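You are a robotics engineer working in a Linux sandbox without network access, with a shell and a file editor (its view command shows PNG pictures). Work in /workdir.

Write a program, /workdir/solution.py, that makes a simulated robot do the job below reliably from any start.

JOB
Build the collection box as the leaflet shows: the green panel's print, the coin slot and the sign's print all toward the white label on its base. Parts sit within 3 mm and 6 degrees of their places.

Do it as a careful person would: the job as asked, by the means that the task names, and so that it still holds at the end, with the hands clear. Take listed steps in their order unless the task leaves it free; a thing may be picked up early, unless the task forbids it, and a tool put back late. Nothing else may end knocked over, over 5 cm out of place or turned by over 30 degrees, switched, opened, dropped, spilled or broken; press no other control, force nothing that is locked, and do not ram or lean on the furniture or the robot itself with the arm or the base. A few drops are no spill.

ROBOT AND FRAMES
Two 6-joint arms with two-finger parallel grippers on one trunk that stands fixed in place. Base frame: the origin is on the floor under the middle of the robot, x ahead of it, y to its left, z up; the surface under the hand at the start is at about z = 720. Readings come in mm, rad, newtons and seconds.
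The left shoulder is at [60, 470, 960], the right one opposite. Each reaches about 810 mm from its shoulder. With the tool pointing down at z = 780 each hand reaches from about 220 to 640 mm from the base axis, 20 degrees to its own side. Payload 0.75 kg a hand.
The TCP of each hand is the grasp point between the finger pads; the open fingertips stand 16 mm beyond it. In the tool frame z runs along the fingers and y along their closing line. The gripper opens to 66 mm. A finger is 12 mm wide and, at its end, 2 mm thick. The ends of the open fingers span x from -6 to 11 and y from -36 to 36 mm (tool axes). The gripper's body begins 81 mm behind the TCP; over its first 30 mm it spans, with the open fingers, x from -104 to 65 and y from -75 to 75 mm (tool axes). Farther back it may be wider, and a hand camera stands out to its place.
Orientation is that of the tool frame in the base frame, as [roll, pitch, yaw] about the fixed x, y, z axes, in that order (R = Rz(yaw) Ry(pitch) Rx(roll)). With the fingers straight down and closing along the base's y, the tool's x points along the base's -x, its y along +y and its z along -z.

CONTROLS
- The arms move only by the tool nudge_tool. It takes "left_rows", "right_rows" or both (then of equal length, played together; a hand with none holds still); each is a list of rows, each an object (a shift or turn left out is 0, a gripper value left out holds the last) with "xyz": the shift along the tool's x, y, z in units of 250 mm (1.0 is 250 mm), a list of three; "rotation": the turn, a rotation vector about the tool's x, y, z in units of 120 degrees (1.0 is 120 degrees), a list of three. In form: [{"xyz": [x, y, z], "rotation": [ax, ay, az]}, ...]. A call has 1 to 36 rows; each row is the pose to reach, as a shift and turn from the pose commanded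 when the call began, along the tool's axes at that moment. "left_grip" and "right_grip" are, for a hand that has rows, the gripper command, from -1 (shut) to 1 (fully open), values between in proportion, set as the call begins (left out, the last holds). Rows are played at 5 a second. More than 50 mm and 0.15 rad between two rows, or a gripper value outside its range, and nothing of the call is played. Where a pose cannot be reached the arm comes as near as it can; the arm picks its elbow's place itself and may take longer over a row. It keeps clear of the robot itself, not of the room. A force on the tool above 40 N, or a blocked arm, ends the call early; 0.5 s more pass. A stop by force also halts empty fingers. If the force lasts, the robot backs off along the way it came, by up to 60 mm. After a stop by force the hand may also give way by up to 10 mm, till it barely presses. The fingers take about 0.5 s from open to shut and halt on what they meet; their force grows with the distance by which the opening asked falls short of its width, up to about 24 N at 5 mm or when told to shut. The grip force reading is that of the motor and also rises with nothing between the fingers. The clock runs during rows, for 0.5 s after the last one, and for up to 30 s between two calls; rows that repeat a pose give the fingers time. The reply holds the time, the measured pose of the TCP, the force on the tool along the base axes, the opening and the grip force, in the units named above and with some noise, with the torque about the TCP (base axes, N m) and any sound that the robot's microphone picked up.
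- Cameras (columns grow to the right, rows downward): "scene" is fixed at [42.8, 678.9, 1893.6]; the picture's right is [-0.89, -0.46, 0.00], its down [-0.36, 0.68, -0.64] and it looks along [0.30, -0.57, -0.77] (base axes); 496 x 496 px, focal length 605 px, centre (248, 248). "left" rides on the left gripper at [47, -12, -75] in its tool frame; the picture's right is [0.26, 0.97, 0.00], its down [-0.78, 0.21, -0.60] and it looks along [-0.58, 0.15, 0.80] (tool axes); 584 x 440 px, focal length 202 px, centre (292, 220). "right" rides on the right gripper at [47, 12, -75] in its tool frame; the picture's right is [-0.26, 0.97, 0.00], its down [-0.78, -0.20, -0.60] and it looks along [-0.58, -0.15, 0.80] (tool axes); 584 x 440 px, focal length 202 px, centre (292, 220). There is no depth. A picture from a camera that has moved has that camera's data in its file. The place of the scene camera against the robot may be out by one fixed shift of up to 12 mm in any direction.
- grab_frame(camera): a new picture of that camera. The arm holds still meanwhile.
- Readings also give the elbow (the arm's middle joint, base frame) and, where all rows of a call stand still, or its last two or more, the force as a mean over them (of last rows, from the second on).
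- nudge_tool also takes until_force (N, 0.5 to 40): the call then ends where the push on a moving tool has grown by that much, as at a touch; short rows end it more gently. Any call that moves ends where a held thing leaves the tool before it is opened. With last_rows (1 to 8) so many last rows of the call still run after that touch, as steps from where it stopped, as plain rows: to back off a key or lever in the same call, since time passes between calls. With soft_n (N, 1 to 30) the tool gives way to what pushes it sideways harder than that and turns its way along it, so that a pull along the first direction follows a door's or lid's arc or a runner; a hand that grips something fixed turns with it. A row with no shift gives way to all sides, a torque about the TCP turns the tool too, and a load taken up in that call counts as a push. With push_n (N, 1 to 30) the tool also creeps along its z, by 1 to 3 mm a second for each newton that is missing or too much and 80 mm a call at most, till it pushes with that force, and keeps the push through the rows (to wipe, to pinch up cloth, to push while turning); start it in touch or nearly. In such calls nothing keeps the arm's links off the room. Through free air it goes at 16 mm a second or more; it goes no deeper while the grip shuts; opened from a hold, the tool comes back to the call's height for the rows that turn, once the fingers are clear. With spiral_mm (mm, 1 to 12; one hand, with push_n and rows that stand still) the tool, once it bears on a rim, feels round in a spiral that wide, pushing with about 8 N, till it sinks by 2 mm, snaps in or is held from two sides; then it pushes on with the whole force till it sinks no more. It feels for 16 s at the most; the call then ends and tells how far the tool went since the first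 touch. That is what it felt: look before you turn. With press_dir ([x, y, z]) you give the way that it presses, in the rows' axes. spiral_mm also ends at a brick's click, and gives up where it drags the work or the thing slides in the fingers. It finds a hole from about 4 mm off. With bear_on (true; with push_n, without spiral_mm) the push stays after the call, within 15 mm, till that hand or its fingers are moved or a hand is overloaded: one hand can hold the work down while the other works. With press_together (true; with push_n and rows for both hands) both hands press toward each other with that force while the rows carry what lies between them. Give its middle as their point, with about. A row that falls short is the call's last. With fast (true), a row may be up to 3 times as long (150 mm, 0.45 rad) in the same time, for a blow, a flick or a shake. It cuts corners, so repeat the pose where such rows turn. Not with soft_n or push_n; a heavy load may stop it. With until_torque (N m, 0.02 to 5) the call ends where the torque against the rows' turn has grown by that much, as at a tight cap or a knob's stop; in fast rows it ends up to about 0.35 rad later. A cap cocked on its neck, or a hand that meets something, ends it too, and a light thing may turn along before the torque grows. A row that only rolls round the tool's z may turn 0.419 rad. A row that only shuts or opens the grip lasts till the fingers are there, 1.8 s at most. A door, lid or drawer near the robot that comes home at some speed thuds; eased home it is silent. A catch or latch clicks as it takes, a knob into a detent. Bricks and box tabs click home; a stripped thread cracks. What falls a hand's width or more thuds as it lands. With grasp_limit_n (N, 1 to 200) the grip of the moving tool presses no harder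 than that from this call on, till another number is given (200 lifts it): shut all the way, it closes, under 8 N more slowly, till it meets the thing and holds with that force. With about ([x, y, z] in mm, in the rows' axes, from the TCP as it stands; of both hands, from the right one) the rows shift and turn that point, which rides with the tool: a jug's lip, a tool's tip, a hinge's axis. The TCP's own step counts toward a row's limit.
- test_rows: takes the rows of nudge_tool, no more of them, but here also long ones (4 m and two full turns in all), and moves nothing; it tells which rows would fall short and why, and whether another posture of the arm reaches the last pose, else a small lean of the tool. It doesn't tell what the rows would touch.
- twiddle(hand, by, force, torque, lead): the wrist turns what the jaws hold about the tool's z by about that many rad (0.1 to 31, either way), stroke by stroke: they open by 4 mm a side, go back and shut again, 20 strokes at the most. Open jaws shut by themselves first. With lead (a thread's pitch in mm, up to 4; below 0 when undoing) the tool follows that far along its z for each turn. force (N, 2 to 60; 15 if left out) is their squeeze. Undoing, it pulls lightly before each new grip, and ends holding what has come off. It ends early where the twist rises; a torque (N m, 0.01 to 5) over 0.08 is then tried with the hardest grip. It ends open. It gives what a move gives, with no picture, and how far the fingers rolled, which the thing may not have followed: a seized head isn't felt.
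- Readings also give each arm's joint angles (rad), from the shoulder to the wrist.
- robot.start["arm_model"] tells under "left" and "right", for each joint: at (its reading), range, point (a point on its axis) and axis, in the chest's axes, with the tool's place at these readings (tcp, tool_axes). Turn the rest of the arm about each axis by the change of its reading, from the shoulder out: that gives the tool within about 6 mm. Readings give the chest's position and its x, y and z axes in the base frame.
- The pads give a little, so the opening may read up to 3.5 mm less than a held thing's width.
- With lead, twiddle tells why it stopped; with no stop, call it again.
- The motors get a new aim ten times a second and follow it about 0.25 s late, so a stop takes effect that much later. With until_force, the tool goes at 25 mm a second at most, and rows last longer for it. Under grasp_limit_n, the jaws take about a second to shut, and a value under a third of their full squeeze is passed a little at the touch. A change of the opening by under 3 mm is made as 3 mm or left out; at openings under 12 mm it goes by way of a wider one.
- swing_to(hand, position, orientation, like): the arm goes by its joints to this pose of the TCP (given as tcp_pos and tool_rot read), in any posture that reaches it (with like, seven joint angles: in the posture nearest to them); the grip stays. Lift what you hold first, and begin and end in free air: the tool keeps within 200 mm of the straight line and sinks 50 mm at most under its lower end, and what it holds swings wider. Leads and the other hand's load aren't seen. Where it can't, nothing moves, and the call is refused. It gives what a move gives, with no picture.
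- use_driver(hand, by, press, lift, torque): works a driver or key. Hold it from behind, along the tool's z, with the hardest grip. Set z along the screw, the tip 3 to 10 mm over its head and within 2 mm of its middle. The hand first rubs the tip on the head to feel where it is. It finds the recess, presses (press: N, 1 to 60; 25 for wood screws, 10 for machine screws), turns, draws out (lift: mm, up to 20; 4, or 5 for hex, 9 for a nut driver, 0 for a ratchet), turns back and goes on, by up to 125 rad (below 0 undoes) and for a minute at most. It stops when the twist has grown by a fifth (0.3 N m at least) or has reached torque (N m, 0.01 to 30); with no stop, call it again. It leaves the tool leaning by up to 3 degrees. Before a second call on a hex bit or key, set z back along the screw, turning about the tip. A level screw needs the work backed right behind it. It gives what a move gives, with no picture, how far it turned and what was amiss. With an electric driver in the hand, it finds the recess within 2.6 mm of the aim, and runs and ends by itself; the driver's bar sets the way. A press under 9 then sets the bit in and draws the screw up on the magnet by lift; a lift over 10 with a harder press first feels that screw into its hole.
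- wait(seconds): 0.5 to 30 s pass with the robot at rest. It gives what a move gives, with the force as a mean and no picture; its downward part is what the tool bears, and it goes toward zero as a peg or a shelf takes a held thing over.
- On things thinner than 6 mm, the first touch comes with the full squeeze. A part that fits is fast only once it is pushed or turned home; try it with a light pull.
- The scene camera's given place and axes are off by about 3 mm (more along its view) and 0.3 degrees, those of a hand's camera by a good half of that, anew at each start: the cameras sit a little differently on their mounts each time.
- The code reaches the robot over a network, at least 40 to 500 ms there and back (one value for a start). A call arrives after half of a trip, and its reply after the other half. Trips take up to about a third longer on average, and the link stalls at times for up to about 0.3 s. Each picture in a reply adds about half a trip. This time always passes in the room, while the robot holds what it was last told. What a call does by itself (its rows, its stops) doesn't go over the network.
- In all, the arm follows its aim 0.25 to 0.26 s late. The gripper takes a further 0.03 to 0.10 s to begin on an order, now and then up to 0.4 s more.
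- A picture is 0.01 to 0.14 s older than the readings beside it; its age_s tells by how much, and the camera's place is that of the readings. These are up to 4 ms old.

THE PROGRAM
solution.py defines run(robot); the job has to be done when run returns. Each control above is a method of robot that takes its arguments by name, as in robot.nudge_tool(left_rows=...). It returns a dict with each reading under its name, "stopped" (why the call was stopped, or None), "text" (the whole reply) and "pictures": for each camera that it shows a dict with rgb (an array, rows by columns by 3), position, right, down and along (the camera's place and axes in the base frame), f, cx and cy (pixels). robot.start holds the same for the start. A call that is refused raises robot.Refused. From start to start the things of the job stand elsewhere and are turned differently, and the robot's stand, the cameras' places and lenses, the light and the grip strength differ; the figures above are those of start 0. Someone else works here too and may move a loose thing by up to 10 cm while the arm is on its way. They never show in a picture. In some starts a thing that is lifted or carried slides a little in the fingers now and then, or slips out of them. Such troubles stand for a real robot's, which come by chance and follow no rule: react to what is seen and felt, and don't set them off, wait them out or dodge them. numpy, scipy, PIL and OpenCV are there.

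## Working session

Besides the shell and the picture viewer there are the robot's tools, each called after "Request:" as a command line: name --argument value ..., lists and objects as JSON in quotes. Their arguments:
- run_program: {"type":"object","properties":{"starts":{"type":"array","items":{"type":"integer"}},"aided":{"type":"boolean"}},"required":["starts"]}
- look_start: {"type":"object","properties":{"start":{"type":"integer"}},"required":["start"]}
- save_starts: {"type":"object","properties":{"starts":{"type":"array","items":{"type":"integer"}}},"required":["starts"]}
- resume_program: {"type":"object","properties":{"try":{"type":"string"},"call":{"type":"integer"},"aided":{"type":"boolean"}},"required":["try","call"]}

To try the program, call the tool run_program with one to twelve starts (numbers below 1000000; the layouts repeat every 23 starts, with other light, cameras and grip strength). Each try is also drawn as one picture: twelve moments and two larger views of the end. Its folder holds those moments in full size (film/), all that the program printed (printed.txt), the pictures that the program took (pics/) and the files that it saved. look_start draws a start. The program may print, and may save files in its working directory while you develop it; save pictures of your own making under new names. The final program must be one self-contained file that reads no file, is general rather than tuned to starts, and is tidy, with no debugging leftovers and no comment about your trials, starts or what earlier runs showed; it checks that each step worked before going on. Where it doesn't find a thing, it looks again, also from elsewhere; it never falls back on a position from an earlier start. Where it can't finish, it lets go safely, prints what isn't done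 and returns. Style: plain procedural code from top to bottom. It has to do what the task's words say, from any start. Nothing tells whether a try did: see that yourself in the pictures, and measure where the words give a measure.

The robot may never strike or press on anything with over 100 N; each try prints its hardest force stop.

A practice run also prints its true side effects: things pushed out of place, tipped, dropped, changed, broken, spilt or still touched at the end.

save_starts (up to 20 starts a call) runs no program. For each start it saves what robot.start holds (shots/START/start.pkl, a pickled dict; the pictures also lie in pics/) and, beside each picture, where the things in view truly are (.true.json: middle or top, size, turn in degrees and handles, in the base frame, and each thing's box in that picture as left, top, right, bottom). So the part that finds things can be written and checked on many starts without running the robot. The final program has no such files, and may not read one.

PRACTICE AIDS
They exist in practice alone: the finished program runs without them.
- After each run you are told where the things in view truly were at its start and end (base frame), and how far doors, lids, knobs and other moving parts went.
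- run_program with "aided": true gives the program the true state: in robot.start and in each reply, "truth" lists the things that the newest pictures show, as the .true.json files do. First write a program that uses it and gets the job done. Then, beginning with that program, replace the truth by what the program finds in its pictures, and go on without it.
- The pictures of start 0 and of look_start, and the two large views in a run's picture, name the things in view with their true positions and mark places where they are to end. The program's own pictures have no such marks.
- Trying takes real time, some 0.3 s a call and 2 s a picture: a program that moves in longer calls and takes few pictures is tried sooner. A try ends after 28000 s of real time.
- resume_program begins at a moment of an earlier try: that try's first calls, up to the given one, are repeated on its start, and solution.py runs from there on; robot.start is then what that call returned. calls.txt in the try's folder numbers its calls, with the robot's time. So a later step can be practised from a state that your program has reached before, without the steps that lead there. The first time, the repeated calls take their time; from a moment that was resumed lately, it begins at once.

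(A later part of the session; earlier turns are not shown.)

```bash
cd /workdir && cat src/d_job.py
```

```text
# ---------------------------------------------------------------- finding

# Where each hand looks over the table from: x, y, z of its pinch, its turn and its lean.
LOOKOUTS = {"left": [(370, 80, 990, 0, -6), (420, 270, 990, 0, -14), (400, 90, 970, 0, -22),
                     (480, 330, 970, 0, -16), (310, 60, 1010, 0, 0), (320, 290, 1010, 0, 0)],
            "right": [(330, -330, 1020, 0, -6), (460, -330, 990, 0, -12), (400, -170, 990, 0, -10),
                      (300, -330, 1020, 0, 4), (450, -250, 980, 0, -24), (320, -90, 1010, 0, -4)]}
PARKED = {"left": (330, 300, 1020), "right": (330, -330, 1020)}
NUDGED = [4, 4, 0, 0, 0, 2]    # how far a thing on the table may lie from where it was last seen


def held_by(hand):
    return next(iter(riders(hand)), None)


def corners_of(names):
    return np.vstack([apply(where(name), SHAPES[name]["edges"]).reshape(-1, 3) for name in names])


def clear_height():
    """The height at which the fingertips, or what they carry, pass over all the parts."""
    standing = [name for name in SHAPES if world["parent"][name] not in HANDS]
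    return 35 + max(TABLE + 124, corners_of(standing)[:, 2].max())


def rise(hand):
    """Goes straight up, slowly at first, till the hand can pass over the parts."""
    lowest = where(held_by(hand))[2, 3] if held_by(hand) else apply(where(hand), PINCH)[2]
    start, height = where(hand), clear_height() - lowest
    if height > 30:
        move(hand, [raised(start, 26)], 6, touching=True)
    if height > 5:
        move(hand, [raised(start, height)], 20)


def park(hand):
    rise(hand)
    move(hand, [grip_pose(PARKED[hand], 0, -10)])


def survey(hand, names):
    """Looks for things on the table from one lookout after the other; tells whether all were found."""
    park(other_hand(hand))
    rise(hand)
    for need in (0.7, 0.56):    # a doubtful find is taken only in the second round
        for x, y, z, face, lean in LOOKOUTS[hand]:
            move(hand, [grip_pose((x, y, z), face, lean)])
            view = snap(hand)
            names = [name for name in names if not detect(view, name, (470, y), 300, need)]
            if "base" in known_things() and "base" not in names:
                confirm(view, *with_frame("base"))
            if not names:
                return True
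    return False


def with_frame(name):
    """The thing and, for the base, the posts and the lid that are home, which may have rocked in their seats."""
    parts = [part for part in world["done"] if name == "base" and part not in PANELS]
    for part in parts:
        assume(part, *world["seat"][part], [0.3, 0.3, 0.2, 1.2, 1.2, 1] if part in POSTS else [2, 2, 0.5, 0.3, 0.3, 1.5])
    return [name, *parts]


def look(hand, holder, name):
    return confirm(snap(hand), *dict.fromkeys([*with_frame(holder), name]))


def look_over(hand, name):
    """Checks that a thing on the table is still in its place; if not, finds it anew."""
    loosen(name, NUDGED)
    view = snap(hand)
    if confirm(view, *with_frame(name)):
        return True
    detect(view, name, where(name)[:2, 3], 130, 0.62) or survey(hand, [name])
    return False


def contrast(view, name, points, ground):
    """How far the colours at points of a part differ from those of its ground."""
    colours, plain = (pixels_at(view, project(view, apply(where(name), some))).clip(0) + 10 for some in (points, ground))
    return norm(np.log(colours / np.median(plain, axis=0)))


def read_grooves(view, name):
    """Turns the post's frame so that its grooves lie where its top shows them; tells whether it does."""
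    notches = np.vstack([spots((6.5, 8), (-3, -2), 116), spots((-3, -2), (6.5, 8), 116)])
    turns = [level(0, 0, 0, yaw) for yaw in (0, 90, 180, 270)]
    depths = [contrast(view, name, apply(turn, notches), spots((-3, 0, 3), (-3, 0, 3), 116)).mean() for turn in turns]
    note("grooves", np.array(depths))  #DEV
    assume(name, holder_of(name), world["pose"][name] @ turns[np.argmax(depths)], STOCK[name][2])
    return max(depths) > 0.5 + sorted(depths)[-2]


def read_print(view, name):
    """Turns the part's frame so that its front is the printed face; tells whether the face is in view."""
    face = np.array([(x, 0, z) for x in range(-24, 25, 2) for z in range(30, 82, 2)], float)
    face = face[in_view(view, apply(where(name), face), [])]
    if len(face) < 400:
        return False
    printed = np.mean(contrast(view, name, face, face) > 0.5)
    note("print", name, printed, len(face))  #DEV
    if (printed > 0.1) != (apply(inv(where(name)), where(view["camera"])[:3, 3])[1] < 0):
        assume(name, holder_of(name), world["pose"][name] @ level(0, 0, 0, 180), STOCK[name][2])
    return True


def bumps(pose, points):
    """Whether the gripper, with its tool at this pose, meets any of the points."""
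    return any((apply(inv(part), points) @ planes[:, :3].T + planes[:, 3]).max(1).min() < 0
               for part, solids in hand_solids(pose, 10) for planes in solids)


def best_grip(name, options):
    """Of (hand, grip, lean, poses of the thing), the hand and grip that reach all poses freely, with the least lean."""
    others = corners_of([other for other in known_things() if other != name])
    best, best_worth = (None, None), -np.inf
    for hand, grip, lean, poses in sorted(options, key=lambda option: abs(option[2])):
        cost = 0.008 * abs(lean) + 0.01 * max(0, -lean - 8)
        if 0.4 - cost > best_worth and not any(bumps(pose @ grip, others) for pose in poses):
            margin = min(0.4, *[room(hand, pose @ grip) for pose in poses])
            if margin > -0.15 and margin - cost > best_worth:
                best, best_worth = (hand, grip), margin - cost
    return best


# ---------------------------------------------------------------- the base

WORKPLACE = (362, -30)    # where both arms reach the whole height of the box


def free_place(yaw):
    """A place for the base that both arms reach, with a clear way there."""
    start = where("base")
    others = np.vstack([apply(where(name), fringe(x, y, 0)) for name, x, y in
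                        (("lid", 68, 68), ("post block", 120, 25), ("panel block", 120, 65))])
    best, best_cost = None, np.inf
    for x in range(362, 440, 8):
        for y in range(-110, 40, 8):
            goal = level(x, y, TABLE, yaw)
            clear = min(abs(apply(inv(between(start, goal, share)), others)[:, :2]).max(1).min() - 72 for share in (0.3, 0.6, 1))
            cost = np.hypot(x - WORKPLACE[0], y - WORKPLACE[1]) + 4 * max(0, 18 - clear)
            if cost < best_cost:
                best, best_cost = goal, cost
    return best


def pinch_base(hand, grip):
    """Comes down to the base, looking at it on the way, and pinches the outer wall of a socket."""
    move(hand, [raised(where("base") @ grip, 150)], opening=28)
    if not look_over(hand, "base"):
        return False
    for height in (50, 22):
        settle(hand, where("base") @ grip @ frame((0, 0, -height)), 1.5)
        if not confirm(snap(hand), "base"):
            return False
    settle(hand, where("base") @ grip @ frame((0, 0, -12)), 1.0, 6)
    move(hand, [where("base") @ grip], 4)
    set_fingers(hand, 0)
    note("gap", gap(hand))  #DEV
    return 10 < gap(hand) < 16


def draw_base_near():
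    """Slides the base to where both arms reach it, turning it a little toward square with the robot."""
    yaw = yaw_of(where("base"))
    yaw += np.clip((45 - yaw) % 90 - 45, -22, 22)
    for _ in range(6):
        start, goal = where("base"), free_place(yaw)
        if norm(start[:2, 3] - goal[:2, 3]) < 20:
            return True
        poses = (raised(start, 50), start, between(start, goal, 0.5), goal)
        hand, grip = best_grip("base", [
            (hand, level(0, 0, 0, side) @ grip_pose((x, 65.2, 24), face, lean) @ frame((0.8, 0, 8)), lean, poses)
            for hand in HANDS for side in (0, 90, 180, 270) for x in (-48, 48) for face in (0, 180)
            for lean in (0, 12, -12, 24, -24, 34, -34)])
        if hand is None:
            return False
        note("drag", hand, six(goal), six(grip))  #DEV
        if pinch_base(hand, grip):
            hand_over("base", hand, np.ones(6))
            move(hand, [goal @ inv(world["pose"]["base"])], 12, touching=True)
            end = where("base")
            assume("base", None, level(end[0, 3], end[1, 3], TABLE, yaw_of(end)), [3, 3, 0.2, 0.05, 0.05, 3])
        move(hand, [where(hand)], opening=28)
        move(hand, [where(hand) @ frame((0, 0, -20))], 10)
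        rise(hand)
        look_over(hand, "base")
        if hand == "left":
            park(hand)
    return False


# ---------------------------------------------------------------- the parts

SOCKETS = [level(-48, -48, 8, 0), level(48, -48, 8, 90), level(48, 48, 8, 180), level(-48, 48, 8, 270)]
SEATED = [0.3, 0.3, 0.2, 0.2, 0.2, 1]    # how far a part that is home may lie from its place

# For each kind of part: the point of the pinch, the part's thickness there, the opening to come with,
# how deep it goes into its seat, its half sizes there, and by how many degrees it is tilted to go in.
# Its way in is a list of strokes with a check after each.  A stroke is a list of steps:
# the force to press with, then the inset, height, share of the tilt and swing that poised() takes.
KINDS = {
    "post": dict(pinch=(-2.5, -2.5, 50), thick=20, opening=38, depth=16, half=(10, 10), tilt=(7, 7), way=[
        [(0, 3, -5, 1), (0, -2, -6, 1), (1.5, -1, -6, 0.7)],
        [(1.5, -1, -10, 0.5), (2, 0, -14, 0), (3.5, 0, -16, 0)]]),
    "panel": dict(pinch=(0, 0, 58), thick=3, opening=24, depth=100, half=(42.5, 1.5), tilt=(6, 6), way=[
        [(0, (2.2, 1), -3, 1), (1, (2.2, -7), -3, 1), (0.5, (0, -1), -5, 1)],
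        [(0, (-2.5, -1), -6, 1, -1), (0, (-2.5, -1), -11.5, 1, -1.5), (1, (-2.5, -3), -12, 0.9, 2), (1, (-2.5, -4), -12, 0.7, 3),
         (0.5, (-1, 0), -12, 0.5)],
        [(0.5, 0, -18, 0), (0.5, 0, -30, 0)], [(0.5, 0, -95, 0), (2.5, 0, -100, 0)]]),
    "lid": dict(pinch=(0, 3.8, 21), thick=22, opening=44, depth=9, half=(58, 58), tilt=(3.5, 3.5), way=[
        [(0, -3, -6.5, 1)], [(1, 6, -6.5, 1)],
        [(1, 4, -7, 0.4), (1, 2, -8, 0), (2, (3, -3), -9, 0), (2, (-3, 3), -9, 0), (2, 3, -9, 0), (2, -3, -9, 0), (2.5, 0, -9, 0)]]),
    "sign": dict(pinch=(0, 0, 68), thick=4, opening=26, depth=13, half=(18, 2), tilt=(7, 6), way=[
        [(0, (5, 1), -3, 1), (1, (5, -7), -3, 1)], [(1, (-6, 0), -4, 1), (1, (-3, 0), -7, 1)],
        [(1, (0, -1), -11, 0), (2.5, (0, -0.5), -13, (0, 0.2))]])}    # it stays upright by resting on its slot's side


def kind_of(name):
    return KINDS["post" if name in POSTS else "panel" if name in PANELS else name]


def holder_of(name):
    """The thing on the table that the part stands in, or the part itself."""
    return name if world["parent"][name] is None else holder_of(world["parent"][name])


def plan_seats():
    """Gives each part the thing that takes it and its place there; the far sockets are filled first."""
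    sockets = sorted(SOCKETS, key=lambda socket: -norm((where("base") @ socket)[:3, 3] - shoulder("right")))
    walls = [level(0, 50.5, 24), level(-50.5, 0, 24, 90), level(50.5, 0, 24, 90), level(0, -50.5, 24)]
    world["seat"] = {name: ("base", place) for name, place in zip([*POSTS, *PANELS, "lid"], [*sockets, *walls, level(0, 0, 115)])}
    world["seat"]["sign"] = ("lid", level(0, 3.8, 23.5))


def shoulder(hand):
    return apply(world["chest"], world["model"][hand]["point"][1])


def home(name):
    seat, place = world["seat"][name]
    return where(seat) @ place


def deviation(name):
    """How far the part's middle lies from its place."""
    middle = (0, 0, SHAPES[name]["edges"][..., 2].max() / 2)
    return apply(inv(home(name)) @ where(name), middle) - middle


def other_hand(hand):
    return HANDS[1 - HANDS.index(hand)]


def stand_by(hand, aside):
    """Has the idle hand watch the box from its own side, turned aside by some degrees; tells whether it sees it."""
    for _ in range(2):
        middle = where("base")[:2, 3]
        face = np.arctan2(*(middle - shoulder(hand)[:2])[::-1]) / DEG - aside * np.sign(shoulder(hand)[1])
        pose = grip_pose(apply(level(*middle, 935, face), (-215, 0, 0)), face, -30)
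        if norm(pose[:3, 3] - where(hand)[:3, 3]) > 30:
            rise(hand)
            move(hand, [pose], opening=66)
        if look_over(hand, "base"):
            return True
    return False


def inspect(hand, name):
    """Looks at a part in its holder, and reads which way its grooves or its print face."""
    part = where(name)
    if name in POSTS:
        poses = [where(holder_of(name)) @ grip_pose(world["pose"][name][:3, 3] + (0, 0, 150), face, 0) for face in (0, 180)]
    else:
        side = np.sign(apply(inv(part), shoulder(hand))[1])
        poses = [part @ grip_pose((0, 50 * side, 160), -90 * side, -5)]
    move(hand, [max(poses, key=lambda pose: room(hand, pose))], opening=60)
    if not look_over(hand, holder_of(name)):
        return False
    view = snap(hand)
    return confirm(view, holder_of(name), name) and (read_grooves if name in POSTS else read_print)(view, name)


def choose_grip(hand, name):
    """The pinch that suits both the part's holder and its seat; posts are pinched across their row."""
    kind, options = kind_of(name), []
    poses = [where(name), raised(where(name), 70), home(name), raised(home(name), max(50, kind["depth"] + 15))]
    for face in (0, 90, 180, 270) if name in POSTS else (0, 180):
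        point = np.array(kind["pinch"], float)
        if name in POSTS:
            point[1 - face // 90 % 2] = 0
        if name not in POSTS or abs((world["pose"][name] @ level(0, 0, 0, face))[0, 0]) > 0.7:
            options += [(hand, grip_pose(point, face, lean), lean, poses) for lean in (0, 8, -8, 15, -15, 22, -22, 30, -30)]
    grip = best_grip(name, options)[1]
    note(name, "grip", six(grip) if grip is not None else None, grip is not None and [round(float(room(hand, p @ grip)), 2) for p in poses])  #DEV
    return grip


def holds(hand, name):
    return -2.5 < gap(hand) - kind_of(name)["thick"] < 1.5


def take(hand, name):
    """Comes down over a part, looking at it on the way, and pinches it."""
    kind, holder = kind_of(name), holder_of(name)
    if name in (*POSTS, "front panel", "sign") and holder != "base" and not inspect(hand, name):
        return
    grip = choose_grip(hand, name)
    if grip is None:
        return
    move(hand, [raised(where(name) @ grip, clear_height() - apply(where(name) @ grip, PINCH)[2])], opening=kind["opening"])
    if not look_over(hand, holder):
        return
    for height in (overhang(name) + 12, 8):
        settle(hand, raised(where(name) @ grip, height), 1.5, 15)
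        if not look(hand, holder, name):
            return
    settle(hand, where(name) @ grip, 1.2, 5)
    set_fingers(hand, 0)
    note("gap", gap(hand))  #DEV
    if holds(hand, name):
        # The fingers centre the part and turn it square to their faces.
        miss = inv(where(hand)) @ where(name) @ grip
        assume(name, hand, inv(grip), np.zeros(6))
        shift_in_pinch(name, [0.7, 0.15, 0.7, 1.2, 1, 0.4], (apply(miss, PINCH) - PINCH) * (1, 0, 1), turn_of(miss)[1])
        rise(hand)
    else:
        draw_back(hand, name)


def overhang(name):
    """How far the part stands up beyond the pinch."""
    return SHAPES[name]["edges"][..., 2].max() - kind_of(name)["pinch"][2]


def draw_back(hand, name):
    """Opens the fingers and draws them off the part."""
    move(hand, [where(hand)], opening=kind_of(name)["opening"])
    move(hand, [where(hand) @ frame((0, 0, -overhang(name) - 15))], 12)
    rise(hand)


def shift_in_pinch(name, spread, shift=0, swing=0):
    """Shifts a held part, swings it about the closing line, and adds doubt about it in the tool's axes."""
    world["pose"][name] = frame(PINCH + shift, (0, swing, 0)) @ frame(-PINCH) @ world["pose"][name]
    loosen(name, spread, inv(world["pose"][name]) @ frame(PINCH))


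def seek_held(views, name):
    """Finds a part that has slid or swung far in the fingers."""
    memory, tried = remember(), []
    down = -where(views[0]["hand"])[2, :3] * (1, 0, 1)
    for slide in np.arange(-20, 30, 2):
        for swing in chance.normal(size=3) * (0, 5, 22):
            shift_in_pinch(name, [2, 0.1, 1.5, 1.5, 3, 0.4], slide * down, swing)
            tried.append((fit(views, [name])[name], remember()))
            restore(memory)
    keep_best(tried)


def fit_held(views, name, others, slip, doubt, handicap):
    """Tries a fit of a held part, with doubt about its slip and the arms; gives its worth and its result."""
    memory = remember()
    shift_in_pinch(name, slip * np.array([0.6, 0.03, 0.6, 0.4, 2.5, 0.2]))
    for view in views:
        loosen(view["hand"], doubt * np.ones(6))
    shares, result = fit(views, [name, *others]), remember()
    restore(memory)
    return (shares[name] + shares["all"]) / 2 - handicap, result


def measure_held(views, name, others):
    """Fits a held part, allowing for more slip if the fit is poor; gives the share of the edges that match."""
    tried = [fit_held(views, name, others, 1, 0, 0)]
    if tried[0][0] < 0.86:
        tried += [fit_held(views, name, others, 4, 0, 0.03), fit_held(views, name, others, 1, 0.8, 0.03)]
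    if max(worth for worth, _ in tried) < 0.82:
        fit(views, others)
        seek_held(views, name)
        tried.append(fit_held(views, name, others, 2, 0, 0.07))
        note("seek", np.array([worth for worth, _ in tried]), six(tried[-1][1]["pose"][name] @ inv(tried[0][1]["pose"][name])))  #DEV
    return keep_best(tried)


def look_at_box(hand):
    """Takes a picture with each hand and finds the box in the idle hand's; gives the pictures and the box's parts."""
    loosen("base", [1, 1, 0, 0, 0, 0.7])
    views, box = [snap(hand), snap(other_hand(hand))], with_frame("base")
    return views if confirm(views[1], *box) else None, box


def watch(hand, name):
    """Measures the box and the held part with both cameras; tells whether both are plainly seen."""
    views, box = look_at_box(hand)
    seen = holds(hand, name) and views is not None and measure_held(views, name, box) > 0.68
    if not seen: note("!unseen", gap(hand))  #DEV
    return seen


def poised(name, lead, inset, height, tilt, swing=0):
    """The pose of a part over its seat, tilted down toward its lead corner.

    That corner lies by inset inside the seat's corner, at a height over the seat's rim,
    and the part is swung about it so that its other end goes that far toward the lead side.
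    """
    kind = kind_of(name)
    corner = np.r_[lead * kind["half"], 0]
    angles = lead * kind["tilt"] * tilt
    pose = frame(corner + (*(-lead * inset), kind["depth"] + height), (0, 0, -lead.prod() * swing / kind["half"][0] / 2 / DEG))
    return home(name) @ pose @ frame(turn=(-angles[1], angles[0], 0)) @ frame(-corner)


def holding_at(name, pose):
    """The tool's pose that has the held part at this pose."""
    return pose @ inv(world["pose"][name])


def make_stroke(hand, name, lead, stroke):
    """Makes one stroke of the way in; tells whether the part has come deep enough, and not beside its seat."""
    poses = [pressing(hand, holding_at(name, poised(name, lead, *step)), force) for force, *step in stroke]
    _, inset, height, *tilt = stroke[-1]
    move(hand, poses, 2 if height > -50 else 5, touching=True)
    if not watch(hand, name):
        return False
    note("   stroke", stroke[-1], corners(name, lead))  #DEV
    underside = np.c_[oblong(*kind_of(name)["half"]), np.zeros(4)]
    miss = (apply(where(name), underside) - apply(poised(name, lead, inset, height, *tilt), underside)) @ home(name)[:3, :3]
    slack = 2 + (height / 20) ** 2    # a panel that is nearly down slides home when it is let go
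    return miss[:, 2].max() < slack and (height > -10 or abs(miss[:, 1]).max() < 4.3)


def insert(hand, name):
    """One try at bringing the held part home."""
    kind = kind_of(name)
    lead = np.sign(apply(inv(home(name)), shoulder(hand))[:2])
    inset = kind["way"][0][0][1]
    move(hand, [holding_at(name, poised(name, lead, inset, clear_height() - home(name)[2, 3] - kind["depth"], 1))])
    if not watch(hand, name):
        return False
    settle(hand, holding_at(name, poised(name, lead, inset, 9, 1)), 1.5, 10)
    if not watch(hand, name):
        return False
    settle(hand, holding_at(name, poised(name, lead, inset, 3, 1)), 0.9, 3)
    note("hover", lead, corners(name, lead))  #DEV
    for stroke in kind["way"]:
        if not any(holds(hand, name) and make_stroke(hand, name, lead, stroke) for _ in range(2)):
            return False
    _, *last_step = kind["way"][-1][-1]
    move(hand, [holding_at(name, poised(name, lead, *last_step))], 3, touching=True)    # takes the push off
    return True


def is_home(hand, name):
    """Whether both cameras show the part in its place."""
    seat, place = world["seat"][name]
    assume(name, seat, place, [0.7, 0.7, 2, 2 if name == "sign" else 1, 1, 1.5])
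    views, box = look_at_box(hand)
    share = fit(views, [name, *box])[name] if views else 0
    miss = deviation(name)
    note("left", share, miss)  #DEV
    if share < 0.6 or max(norm(miss[:2]), miss[2] / 2) > (3 if name in PANELS else 1.8):    # the posts hide much of a panel
        note("!nothome")  #DEV
        return False
    assume(name, seat, place, SEATED)
    return True


def let_go(hand, name):
    """Opens the fingers; a part that is not over its seat has slipped, and is looked for where it came from."""
    place = where(name)
    if norm(place[:2, 3] - home(name)[:2, 3]) < 25:
        hand_over(name, world["seat"][name][0], SEATED)
    else:
        note("!lost", gap(hand))  #DEV
        assume(name, *STOCK.get(name, (None, level(*place[:2, 3], TABLE, yaw_of(place)), NUDGED)))
    draw_back(hand, name)


def set_down(hand):
    """Puts the held part down on the freest spot of the table; flat parts are laid on their side."""
    name = held_by(hand)
    others = corners_of([other for other in known_things() if other != name])
    places = spots(range(400, 520, 20), range(-220, 140, 20) if hand == "right" else range(0, 380, 20), TABLE + 2)
    place = max(places, key=lambda place: norm(others[:, :2] - place[:2]).min())
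    pose = level(*place, yaw_of(where(name)))
    if kind_of(name)["thick"] < 10:
        pose = pose @ frame(turn=(-50 * np.sign(apply(inv(pose), shoulder(hand))[1]), 0, 0))
    tool = holding_at(name, pose)
    rise(hand)
    move(hand, [raised(tool, clear_height() - TABLE)])
    move(hand, [raised(tool, TABLE + 18 - apply(tool, PINCH)[2])], 6, until_force=12)
    hand_over(name, None, NUDGED)
    move(hand, [where(hand)], opening=66)


def install(hand, name):
    """Takes a part and brings it home, going back to the step that is needed whenever one fails."""
    for attempt in range(15):
        rise(hand)
        if not stand_by(other_hand(hand), attempt // 3 % 3 * 18):
            continue
        if not held_by(hand):
            take(hand, name)
        elif holds(hand, name) and insert(hand, name) or not holds(hand, name):
            let_go(hand, name)
            if holder_of(name) == "base" and is_home(hand, name):
                return True
    return False


def run(robot):
    begin(robot)
    parts, done = [*POSTS, *PANELS, "lid", "sign"], world["done"]
    try:
        if survey("left", ["base", "lid", "sign block"]) and survey("right", ["post block", "panel block"]) and draw_base_near():
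            plan_seats()
            for name in parts:
                if name == "lid":
                    park("left")
                if not install("left" if name in ("lid", "sign") else "right", name):
                    break
                done.append(name)
        for hand in HANDS:
            if held_by(hand):
                set_down(hand)
            park(hand)
    except robot.Refused as reason:
        print("The robot refused a move:", reason)
    print("The collection box is built." if done == parts else "Not done: " + ", ".join(parts[len(done):]))
```

```bash
cd /workdir && cat src/a_core.py src/c_motion.py
```

```text
"""Builds the collection box: four posts, four panels, the lid and the sign on the base.

The hand cameras find each part by its colours and then fit its edges.  One Kalman filter
holds the poses of the parts together with the errors of the arms and the camera mounts.
Every part goes in corner first: it is set down tilted, slid against the sides of its seat,
stood upright and pressed home.  Lengths are in mm, and turns of frames in degrees.
"""
import cv2
import numpy as np
from scipy.spatial import ConvexHull, cKDTree

TABLE = 720.0
DEG = np.pi / 180
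HANDS = ("left", "right")
JOINTS = [0, 1, 3, 4, 5, 6]                      # the joints that move, of the seven that are read
PLAY = np.array([4, 11, 7, 2, 2.5, 4.5]) / 1000  # rad by which friction lets each joint trail its aim
GIVE = np.array([7, 5, 5.4, 15, 12, 45]) / 1e6   # rad by which each joint gives way per N mm
SAG = 4.2e-5                                     # rad that a joint sinks per mm of lever arm
DOWN = np.diag([-1.0, 1, -1, 1])                 # the tool with its fingers straight down
PINCH = np.array([3.5, 0, 16])                   # where the fingertips meet, in the tool frame

POSTS = ["post 1", "post 2", "post 3", "post 4"]
PANELS = ["back panel", "first pane", "second pane", "front panel"]
NODES = [*HANDS, "left camera", "right camera", "base", "post block", "panel block", "sign block",
         *POSTS, *PANELS, "lid", "sign"]

world = {}    # all that is known during a run; see begin()
chance = np.random.default_rng(0)


# ---------------------------------------------------------------- frames

def frame(shift=(0, 0, 0), turn=(0, 0, 0)):
    """The 4x4 pose of a shift and a rotation vector."""
    pose = np.eye(4)
    pose[:3, :3] = cv2.Rodrigues(np.array(turn, float) * DEG)[0]
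    pose[:3, 3] = shift
    return pose


def level(x, y, z, yaw=0):
    return frame((x, y, z), (0, 0, yaw))


def inv(pose):
    return np.linalg.inv(pose)


def apply(pose, points):
    return np.asarray(points, float) @ pose[:3, :3].T + pose[:3, 3]


def turn_of(pose):
    return cv2.Rodrigues(pose[:3, :3].copy())[0].ravel() / DEG


def yaw_of(pose):
    return np.arctan2(pose[1, 0], pose[0, 0]) / DEG


def tilt_of(pose):
    return np.arccos(np.clip(pose[2, 2], -1, 1)) / DEG


def skew(v):
    return np.array([[0, -v[2], v[1]], [v[2], 0, -v[0]], [-v[1], v[0], 0]])


def norm(v):
    return np.linalg.norm(v, axis=-1)


def between(a, b, share):
    """The pose at a share of the straight way from a to b."""
    step = inv(a) @ b
    return a @ frame(step[:3, 3] * share, turn_of(step) * share)


def raised(pose, height):
    return frame((0, 0, height)) @ pose


# ---------------------------------------------------------------- shapes
# A part's frame lies in the middle of its underside; its front faces its own -y.

def ring(outline, z, trim=1.0):
    """The edges of a level outline, a little short of its corners."""
    a = np.c_[outline, np.full(len(outline), z)]
    b = np.roll(a, -1, axis=0)
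    step = (b - a) / norm(b - a)[:, None] * trim
    return list(np.stack([a + step, b - step], axis=1))


def oblong(half_x, half_y, x=0, y=0):
    return np.array([(-1, -1), (1, -1), (1, 1), (-1, 1)]) * (half_x, half_y) + (x, y)


def uprights(corners, z0, z1):
    return [[(x, y, z0 + 1), (x, y, z1 - 1)] for x, y in corners]


def box_edges(outline, z0, z1, trim=1.0):
    return ring(outline, z0, trim) + ring(outline, z1, trim) + uprights(outline, z0, z1)


def solid(points, grow=-0.15):
    """The planes that bound the hull of the points."""
    return np.unique(ConvexHull(points).equations.round(5), axis=0) - (0, 0, 0, grow)


def block(outline, z0, z1, grow=-0.15):
    return solid([(x, y, z) for x, y in outline for z in (z0, z1)], grow)


def spots(xs, ys, z):
    return np.array([(x, y, z) for x in xs for y in ys], float)


def fringe(half_x, half_y, z):
    return np.vstack([spots(np.linspace(-half_x, half_x, 7), (-half_y, half_y), z),
                      spots((-half_x, half_x), np.linspace(-half_y, half_y, 7)[1:-1], z)])


def make_shapes():
    """For each kind of thing: its sharp edges, the solids that block the view, and its colours."""
    sockets = oblong(48, 48)
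    sides = np.vstack([spots((-20, 0, 20), (66,), 24), spots((-66, 66), (-20, 0, 20), 24)])
    base = dict(
        edges=ring(oblong(72, 72), 24, 7)[1:] + [[(x, -72, 24), (2 * x, -72, 24)] for x in (-32.5, 32.5)]
        + ring(oblong(72, 72), 4, 7) + ring(oblong(30, 6.3, 0, -66.3), 24.5, 2)[1:]
        + [edge for x, y in sockets for edge in ring(oblong(10.35, 10.35, x, y), 24, 1.5)],
        solids=[block(oblong(72, 72), 4, 24)],
        colours=[("wood", np.vstack([sides, spots((-25, 0, 25), (-45, 0, 45), 24), spots((-66, 66), (-66, 66), 24)])),
                 ("table", spots((-20, -10, 0, 10, 20), (-66,), 24)), ("table", fringe(84, 84, 16)),
                 ("hole", np.c_[sockets, np.full(4, 24)])])
    lid = dict(
        edges=ring(oblong(68, 68), 16.5, 7) + ring(oblong(68, 68), 0, 7)
        + ring(oblong(27.9, 10.9, 0, 3.8), 37, 2) + ring(oblong(18.7, 2.7, 0, 3.8), 37, 0.7)
        + ring(oblong(22.6, 3.5, 0, -29.6), 16.5, 1.5),
        solids=[block(oblong(68, 68), 0, 16.5), block(oblong(27.9, 10.9, 0, 3.8), 16.5, 37)],
        colours=[("wood", fringe(60, 60, 16)), ("wood", spots((-48, 48), (-48, 48), 16)), ("table", fringe(80, 80, 10)),
                 ("hole", spots((-16, -8, 0, 8, 16), (-29.6,), 16)), ("hole", spots((-12, -6, 0, 6, 12), (3.8,), 37))])
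    grooved = np.array([(-10, -10), (10, -10), (10, -4.5), (5, -4.5), (5, -0.5), (10, -0.5), (10, 10),
                        (-0.5, 10), (-0.5, 5), (-4.5, 5), (-4.5, 10), (-10, 10)])
    post = dict(
        edges=ring(grooved, 116, 0.9) + ring(oblong(10, 10), 0) + uprights(grooved[[0, 1, 2, 5, 6, 7, 10, 11]], 0, 116),
        solids=[block(oblong(10, 10), 0, 116)], colours=[("post", spots((-3, 3), (-3, 3), 116))])
    panel = dict(edges=box_edges(oblong(42.5, 1.5), 0, 98), solids=[block(oblong(42.5, 1.5), 0, 98)], colours=[])
    green = [("green", spots((-37, -33, 33, 37), (0,), 50)), ("green", spots((-36, -12, 12, 36), (0,), 90))]
    angle = np.linspace(-2.65, 2.65, 25)
    egg = np.c_[40.5 * np.sin(angle) * (1 - 0.14 * np.cos(angle)), 58 + 44 * np.cos(angle)]
    faces = [np.insert(egg, 1, y, axis=1) for y in (-2, 2)]
    sign = dict(
        edges=[edge for face in faces for edge in np.stack([face[:-1], face[1:]], axis=1)] + box_edges(oblong(18, 2), 0, 13)[:4]
        + uprights(oblong(18, 2), 0, 13),
        solids=[solid(np.vstack(faces)), block(oblong(18, 2), 0, 16)],
        colours=[("yellow", spots((-32, -24, 24, 32), (0,), 60))])
    post_block = dict(
        edges=box_edges(oblong(120, 25), 0, 26), solids=[block(oblong(120, 25), 0, 26)],
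        colours=[("dark", spots(np.linspace(-112, 112, 9), (-17, 17), 26)), ("table", fringe(134, 39, 16))])
    panel_block = dict(
        edges=box_edges(oblong(120, 65), 0, 20), solids=[block(oblong(120, 65), 0, 20)],
        colours=[("dark", np.vstack([fringe(112, 57, 20), spots((0,), (-30, 0, 30), 20)])), ("table", fringe(134, 79, 12))])
    sign_block = dict(
        edges=box_edges(oblong(40, 25), 0, 18), solids=[block(oblong(40, 25), 0, 18)],
        colours=[("shade", spots((-33, -11, 11, 33), (-17, 17), 18)), ("table", fringe(52, 37, 12))])
    shapes = {"base": base, "lid": lid, "sign": sign, "post block": post_block, "panel block": panel_block,
              "sign block": sign_block, **dict.fromkeys(POSTS, post), **dict.fromkeys(PANELS, panel),
              "front panel": dict(panel, colours=green)}
    return {name: dict(shape, edges=np.array(shape["edges"], float)) for name, shape in shapes.items()}


def make_finger():
    """The solids of the finger on the tool's +y side, from its inner face, with a margin."""
    wedge = [(8, 0, 16), (8, 2.4, 16), (-1.2, 0, 16), (-1.2, 2.4, 16),
             (17.7, 20.9, -30), (17.7, 4.5, -30), (-24, 6, -48), (-24, 28, -48)]
    barrel = [(11 + 13.5 * np.cos(a), y, -48.5 + 13.5 * np.sin(a)) for a in np.arange(-60, 91, 30) * DEG for y in (7.5, 29.5)]
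    return [solid(wedge, 1.8), solid(barrel, 1.8), block(oblong(21, 10.5, -3, 18), -81, -48, 1.8)]


SHAPES = make_shapes()
FINGER = make_finger()
GRIPPER = block(oblong(89, 79, -20), -200, -72)    # the body above the fingers, with a margin

# Where each part stands in its holder, and how loosely.
STOCK = {name: ("post block", level(x, 0, 6), [0.4, 0.4, 0.2, 0.4, 0.4, 0.7]) for name, x in zip(POSTS, (-90, -30, 30, 90))}
STOCK.update({name: ("panel block", level(x, y, 6), [0.6, 0.6, 0.2, 2.2, 0.1, 0.4])
              for name, (x, y) in zip(PANELS, [(-62, 44), (62, -44), (62, 44), (-62, -44)])})
NOWHERE = level(0, 0, -9999)    # the pose of a thing that has not been found
STOCK["sign"] = ("sign block", level(0, 0, 5), [0.6, 0.6, 0.2, 4, 0.3, 0.7])


# ---------------------------------------------------------------- the arms

def forward(hand, joints):
    """The tool's pose at these joint angles, and the twist of each joint."""
    model = world["model"][hand]
    pose, twists = world["chest"], []
    for angle, j in zip(joints, JOINTS):
        axis, point = np.array(model["axis"][j]) / norm(model["axis"][j]), np.array(model["point"][j])
        direction = pose[:3, :3] @ axis
        twists.append(np.r_[skew(apply(pose, point)) @ direction, direction])
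        step = frame(turn=axis * (angle - model["at"][j]) / DEG)
        step[:3, 3] = point - step[:3, :3] @ point
        pose = pose @ step
    return pose @ world["tool"][hand], np.array(twists).T


def tool_rates(pose, twists):
    """How the TCP shifts and the tool turns with each joint."""
    return np.vstack([twists[:3] - skew(pose[:3, 3]) @ twists[3:], twists[3:]])


def solve(hand, pose, joints=None):
    """The joint angles for a tool pose, next to the given ones, and by how many mm they miss it."""
    fresh = joints is None
    if fresh:
        x, y = pose[:2, 3] - 200 * pose[:2, 2] - apply(world["chest"], world["model"][hand]["point"][0])[:2]
        joints = np.array([np.arctan2(y, x), 0.4, 1.3, 0, 1.3, 0])
        joints[5] = turn_of(inv(forward(hand, joints)[0]) @ pose)[2] * DEG
    scale = np.array([1, 1, 1, 200, 200, 200])
    for _ in range(30):
        now, twists = forward(hand, joints)
        error = np.r_[pose[:3, 3] - now[:3, 3], turn_of(pose @ inv(now)) * DEG] * scale
        if norm(error) < 0.02:
            break
        rates = tool_rates(now, twists) * scale[:, None]
        step = np.linalg.solve(rates.T @ rates + 4 * np.eye(6), rates.T @ error)
        if joints[2] <= 0.3 and step[2] < 0:    # at full stretch
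            rates[:, 2] = 0
            step = np.linalg.solve(rates.T @ rates + 4 * np.eye(6), rates.T @ error)
        joints = joints + step / max(1, abs(step).max() / 0.4)
        joints[2] = max(joints[2], 0.3)
    if fresh:
        joints[5] = (joints[5] + np.pi) % (2 * np.pi) - np.pi
    return joints, norm(error)


def room(hand, pose):
    """How far, in rad, the arm stays from its limits, full stretch and a straight wrist at this pose."""
    joints, miss = solve(hand, pose)
    low, high = np.array(world["model"][hand]["range"])[JOINTS].T
    return min((joints - low).min(), (high - joints).min(), joints[2] - 0.35, joints[4] - 0.3) - miss / 50


def read_joints(hand):
    return np.array(world["reply"][hand + "_joint angles"])[JOINTS]


def gap(hand):
    return world["reply"][hand + "_finger_gap"]


def hand_solids(pose, opening):
    """The poses and solids of the two fingers and, last, of the gripper's body."""
    fingers = [(pose @ np.diag([1, side, 1, 1]) @ frame((0, opening / 2, 0)), FINGER) for side in (-1, 1)]
    return fingers + [(pose, [GRIPPER])]


# ---------------------------------------------------------------- the filter
# Every node has six unknown errors.  An arm's are the offsets of its joint readings;
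# those of a camera or a thing are a small shift and turn against the node that carries it.

def slot(name):
    return slice(6 * NODES.index(name), 6 * NODES.index(name) + 6)


def where(name):
    if name in HANDS:
        return forward(name, read_joints(name) + world["offset"][name])[0]
    if name is None:
        return np.eye(4)
    return where(world["parent"][name]) @ world["pose"][name]


def twists_of(name):
    """How the node moves with each of the filter's errors."""
    twists = np.zeros((6, 6 * len(NODES)))
    while name is not None and name not in HANDS:
        pose = where(name)
        axes = pose[:3, :3]
        twists[:, slot(name)] = np.block([[axes, skew(pose[:3, 3]) @ axes * DEG], [0 * axes, axes * DEG]])
        name = world["parent"][name]
    if name is not None:
        twists[:, slot(name)] = forward(name, read_joints(name) + world["offset"][name])[1] * DEG
    return twists


def loosen(name, spread, about=np.eye(4)):
    """Adds doubt about a node: shifts and turns along and about the axes of a frame in it."""
    axes = about[:3, :3]
    root = np.block([[axes, skew(about[:3, 3]) @ axes * DEG], [0 * axes, axes]]) * spread
    world["cov"][slot(name), slot(name)] += root @ root.T


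def assume(name, parent, pose, spread):
    """Starts a node afresh, at a pose against its parent."""
    world["parent"][name], world["pose"][name] = parent, pose
    world["cov"][slot(name)] = 0
    world["cov"][:, slot(name)] = 0
    loosen(name, spread)


def hand_over(name, parent, spread):
    """From now on the thing rides with another node."""
    assume(name, parent, inv(where(parent)) @ where(name), spread)


def correct(errors):
    for hand in HANDS:
        world["offset"][hand] = world["offset"][hand] + errors[slot(hand)] * DEG
    for name, pose in world["pose"].items():
        world["pose"][name] = pose @ frame(*errors[slot(name)].reshape(2, 3))


def remember():
    return {key: world[key].copy() for key in ("offset", "pose", "parent", "cov")}


def restore(memory):
    world.update({key: value.copy() for key, value in memory.items()})


def keep_best(tried):
    """Of (score, memory) pairs, restores the best and gives its score."""
    score, memory = max(tried, key=lambda entry: entry[0])
    restore(memory)
    return score


def camera_pose(picture):
    pose = frame(picture["position"])
    pose[:3, :3] = np.array([picture["right"], picture["down"], picture["along"]]).T
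    return frame(pose[:3, 3], turn_of(pose))


def begin(robot):
    start = robot.start
    chest = frame(start["chest position"])
    chest[:3, :3] = np.array(start["chest axes"]).T
    world.clear()
    world.update(robot=robot, reply=start, model=start["arm_model"], chest=chest, tool={}, white={}, done=[],
                 aim={}, goal={}, drift={}, offset={}, pose={}, parent={}, cov=np.zeros((6 * len(NODES),) * 2))
    for hand in HANDS:
        tool = frame(start["arm_model"][hand]["tcp"])
        tool[:3, :3] = np.array(start["arm_model"][hand]["tool_axes"]).T
        world["tool"][hand] = frame(tool[:3, 3], turn_of(tool))
        world["offset"][hand], world["drift"][hand] = np.zeros(6), np.zeros(6)
        take_up_aim(hand)
        loosen(hand, [1, 1.2, 1.5, 2, 2.5, 2.5])
        mount = inv(where(hand)) @ camera_pose(start["pictures"][hand])
        assume(hand + " camera", hand, mount, [1.3, 1.3, 1.3, 0.25, 0.25, 0.25])
    for name in SHAPES:
        assume(name, *STOCK.get(name, (None, NOWHERE, np.zeros(6))))


# ---------------------------------------------------------------- moving

def rest_offset(hand, joints):
    """How far each joint's aim lies from the joint when friction holds it neither way."""
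    return SAG * tool_rates(*forward(hand, joints))[2] + world["drift"][hand]


def take_up_aim(hand):
    """Takes it that the arm is aimed at the place where it rests."""
    world["goal"][hand] = read_joints(hand)
    world["aim"][hand] = read_joints(hand) + rest_offset(hand, read_joints(hand))


def play(hand, aims, opening=None, **options):
    """Sends joint aims as rows; gives why the arm stopped early, if it did."""
    if opening is not None:
        options[hand + "_grip"] = opening / 33 - 1
    while aims:
        back, rows = inv(forward(hand, world["aim"][hand])[0]), []
        while aims and len(rows) < 36 and (not rows or norm(rows[-1]["rotation"]) < 1.3):
            world["aim"][hand] = aims.pop(0)
            step = back @ forward(hand, world["aim"][hand])[0]
            rows.append({"xyz": (step[:3, 3] / 250).tolist(), "rotation": (turn_of(step) / 120).tolist()})
        before = read_joints(hand)
        world["reply"] = world["robot"].nudge_tool(**{hand + "_rows": rows}, **options)
        loosen(hand, 0.02 + 0.15 * np.sqrt(norm(read_joints(hand) - before)) * np.ones(6))
        if world["reply"]["stopped"]:
            take_up_aim(hand)
            return world["reply"]["stopped"]
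    return None


def move(hand, poses, pace=30, touching=False, **options):
    """Takes the tool along straight lines through the poses, at most pace mm a row.

    Each joint is aimed beyond its goal by its sag and its friction.  In free air the way starts
    where the arm is, and the miss at its end is learnt; in touch it goes on from the last goal.
    """
    offset = world["offset"][hand]
    joints = (world["goal"][hand] if touching else read_joints(hand)) + offset
    lead = world["aim"][hand] - (joints - offset) - rest_offset(hand, joints - offset)
    aims = []
    for pose in poses:
        first, start = joints, forward(hand, joints)[0]
        far = norm(turn_of(inv(start) @ pose)) > 20 or norm(pose[:3, 3] - start[:3, 3]) > 150
        last = solve(hand, pose, None if far else first)[0]
        rows = int(np.ceil(1.3 * max(norm(pose[:3, 3] - start[:3, 3]) / pace, abs(last - first).max() / min(0.11, pace / 100), 0.1)))
        for share in np.arange(1, rows + 1) / rows:
            share -= 0.3 * np.sin(2 * np.pi * share) / (2 * np.pi)
            guess = first + (last - first) * share
            waypoint = forward(hand, guess)[0]
            waypoint[:3, 3] = start[:3, 3] + (pose[:3, 3] - start[:3, 3]) * share
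            previous, joints = joints, solve(hand, waypoint, guess)[0]
            lead = np.clip(lead + 4 * (joints - previous), -PLAY, PLAY)
            aims.append(joints - offset + rest_offset(hand, joints - offset) + lead)
    world["goal"][hand] = joints - offset
    stopped = play(hand, in_short_steps(hand, aims + aims[-1:]), **options)
    if not touching:
        drift = np.clip(world["drift"][hand] + 0.6 * (world["goal"][hand] - read_joints(hand)), -0.04, 0.04)
        world["drift"][hand], world["aim"][hand] = 0.8 * drift, world["aim"][hand] - 0.2 * drift
    return stopped


def in_short_steps(hand, aims):
    """Puts more aims in between wherever a row would be too long."""
    steps = [world["aim"][hand]]
    while aims:
        step = inv(forward(hand, steps[-1])[0]) @ forward(hand, aims[0])[0]
        if norm(step[:3, 3]) > 45 or norm(turn_of(step)) > 8:
            aims = [(steps[-1] + aims[0]) / 2] + aims
        else:
            steps, aims = steps + aims[:1], aims[1:]
    return steps[1:]


def settle(hand, pose, within=1.0, pace=30, opening=None):
    """Moves to a pose in free air and corrects the miss."""
    for _ in range(4):
        stopped = move(hand, [pose], pace, opening=opening)
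        miss = inv(pose) @ where(hand)
        if stopped or max(norm(miss[:3, 3]), 1.5 * norm(turn_of(miss))) < within:
            return stopped
        pace, opening = 4, None
    return None


def pressing(hand, pose, force):
    """Where to send the tool so that it stays at the pose while it presses down with a force."""
    rates = tool_rates(*forward(hand, read_joints(hand)))
    give = rates @ (GIVE * rates[2] * -force)
    return frame(pose[:3, 3] + give[:3], give[3:] / DEG) @ frame(-pose[:3, 3]) @ pose


def set_fingers(hand, opening):
    play(hand, [world["aim"][hand]] * 5, opening)


def grip_pose(point, face, lean):
    """The tool's pose for a pinch at a point: turned about the upright, then leant about its closing line."""
    return frame(point, (0, 0, face)) @ frame(turn=(0, lean, 0)) @ DOWN @ frame(-PINCH)
```

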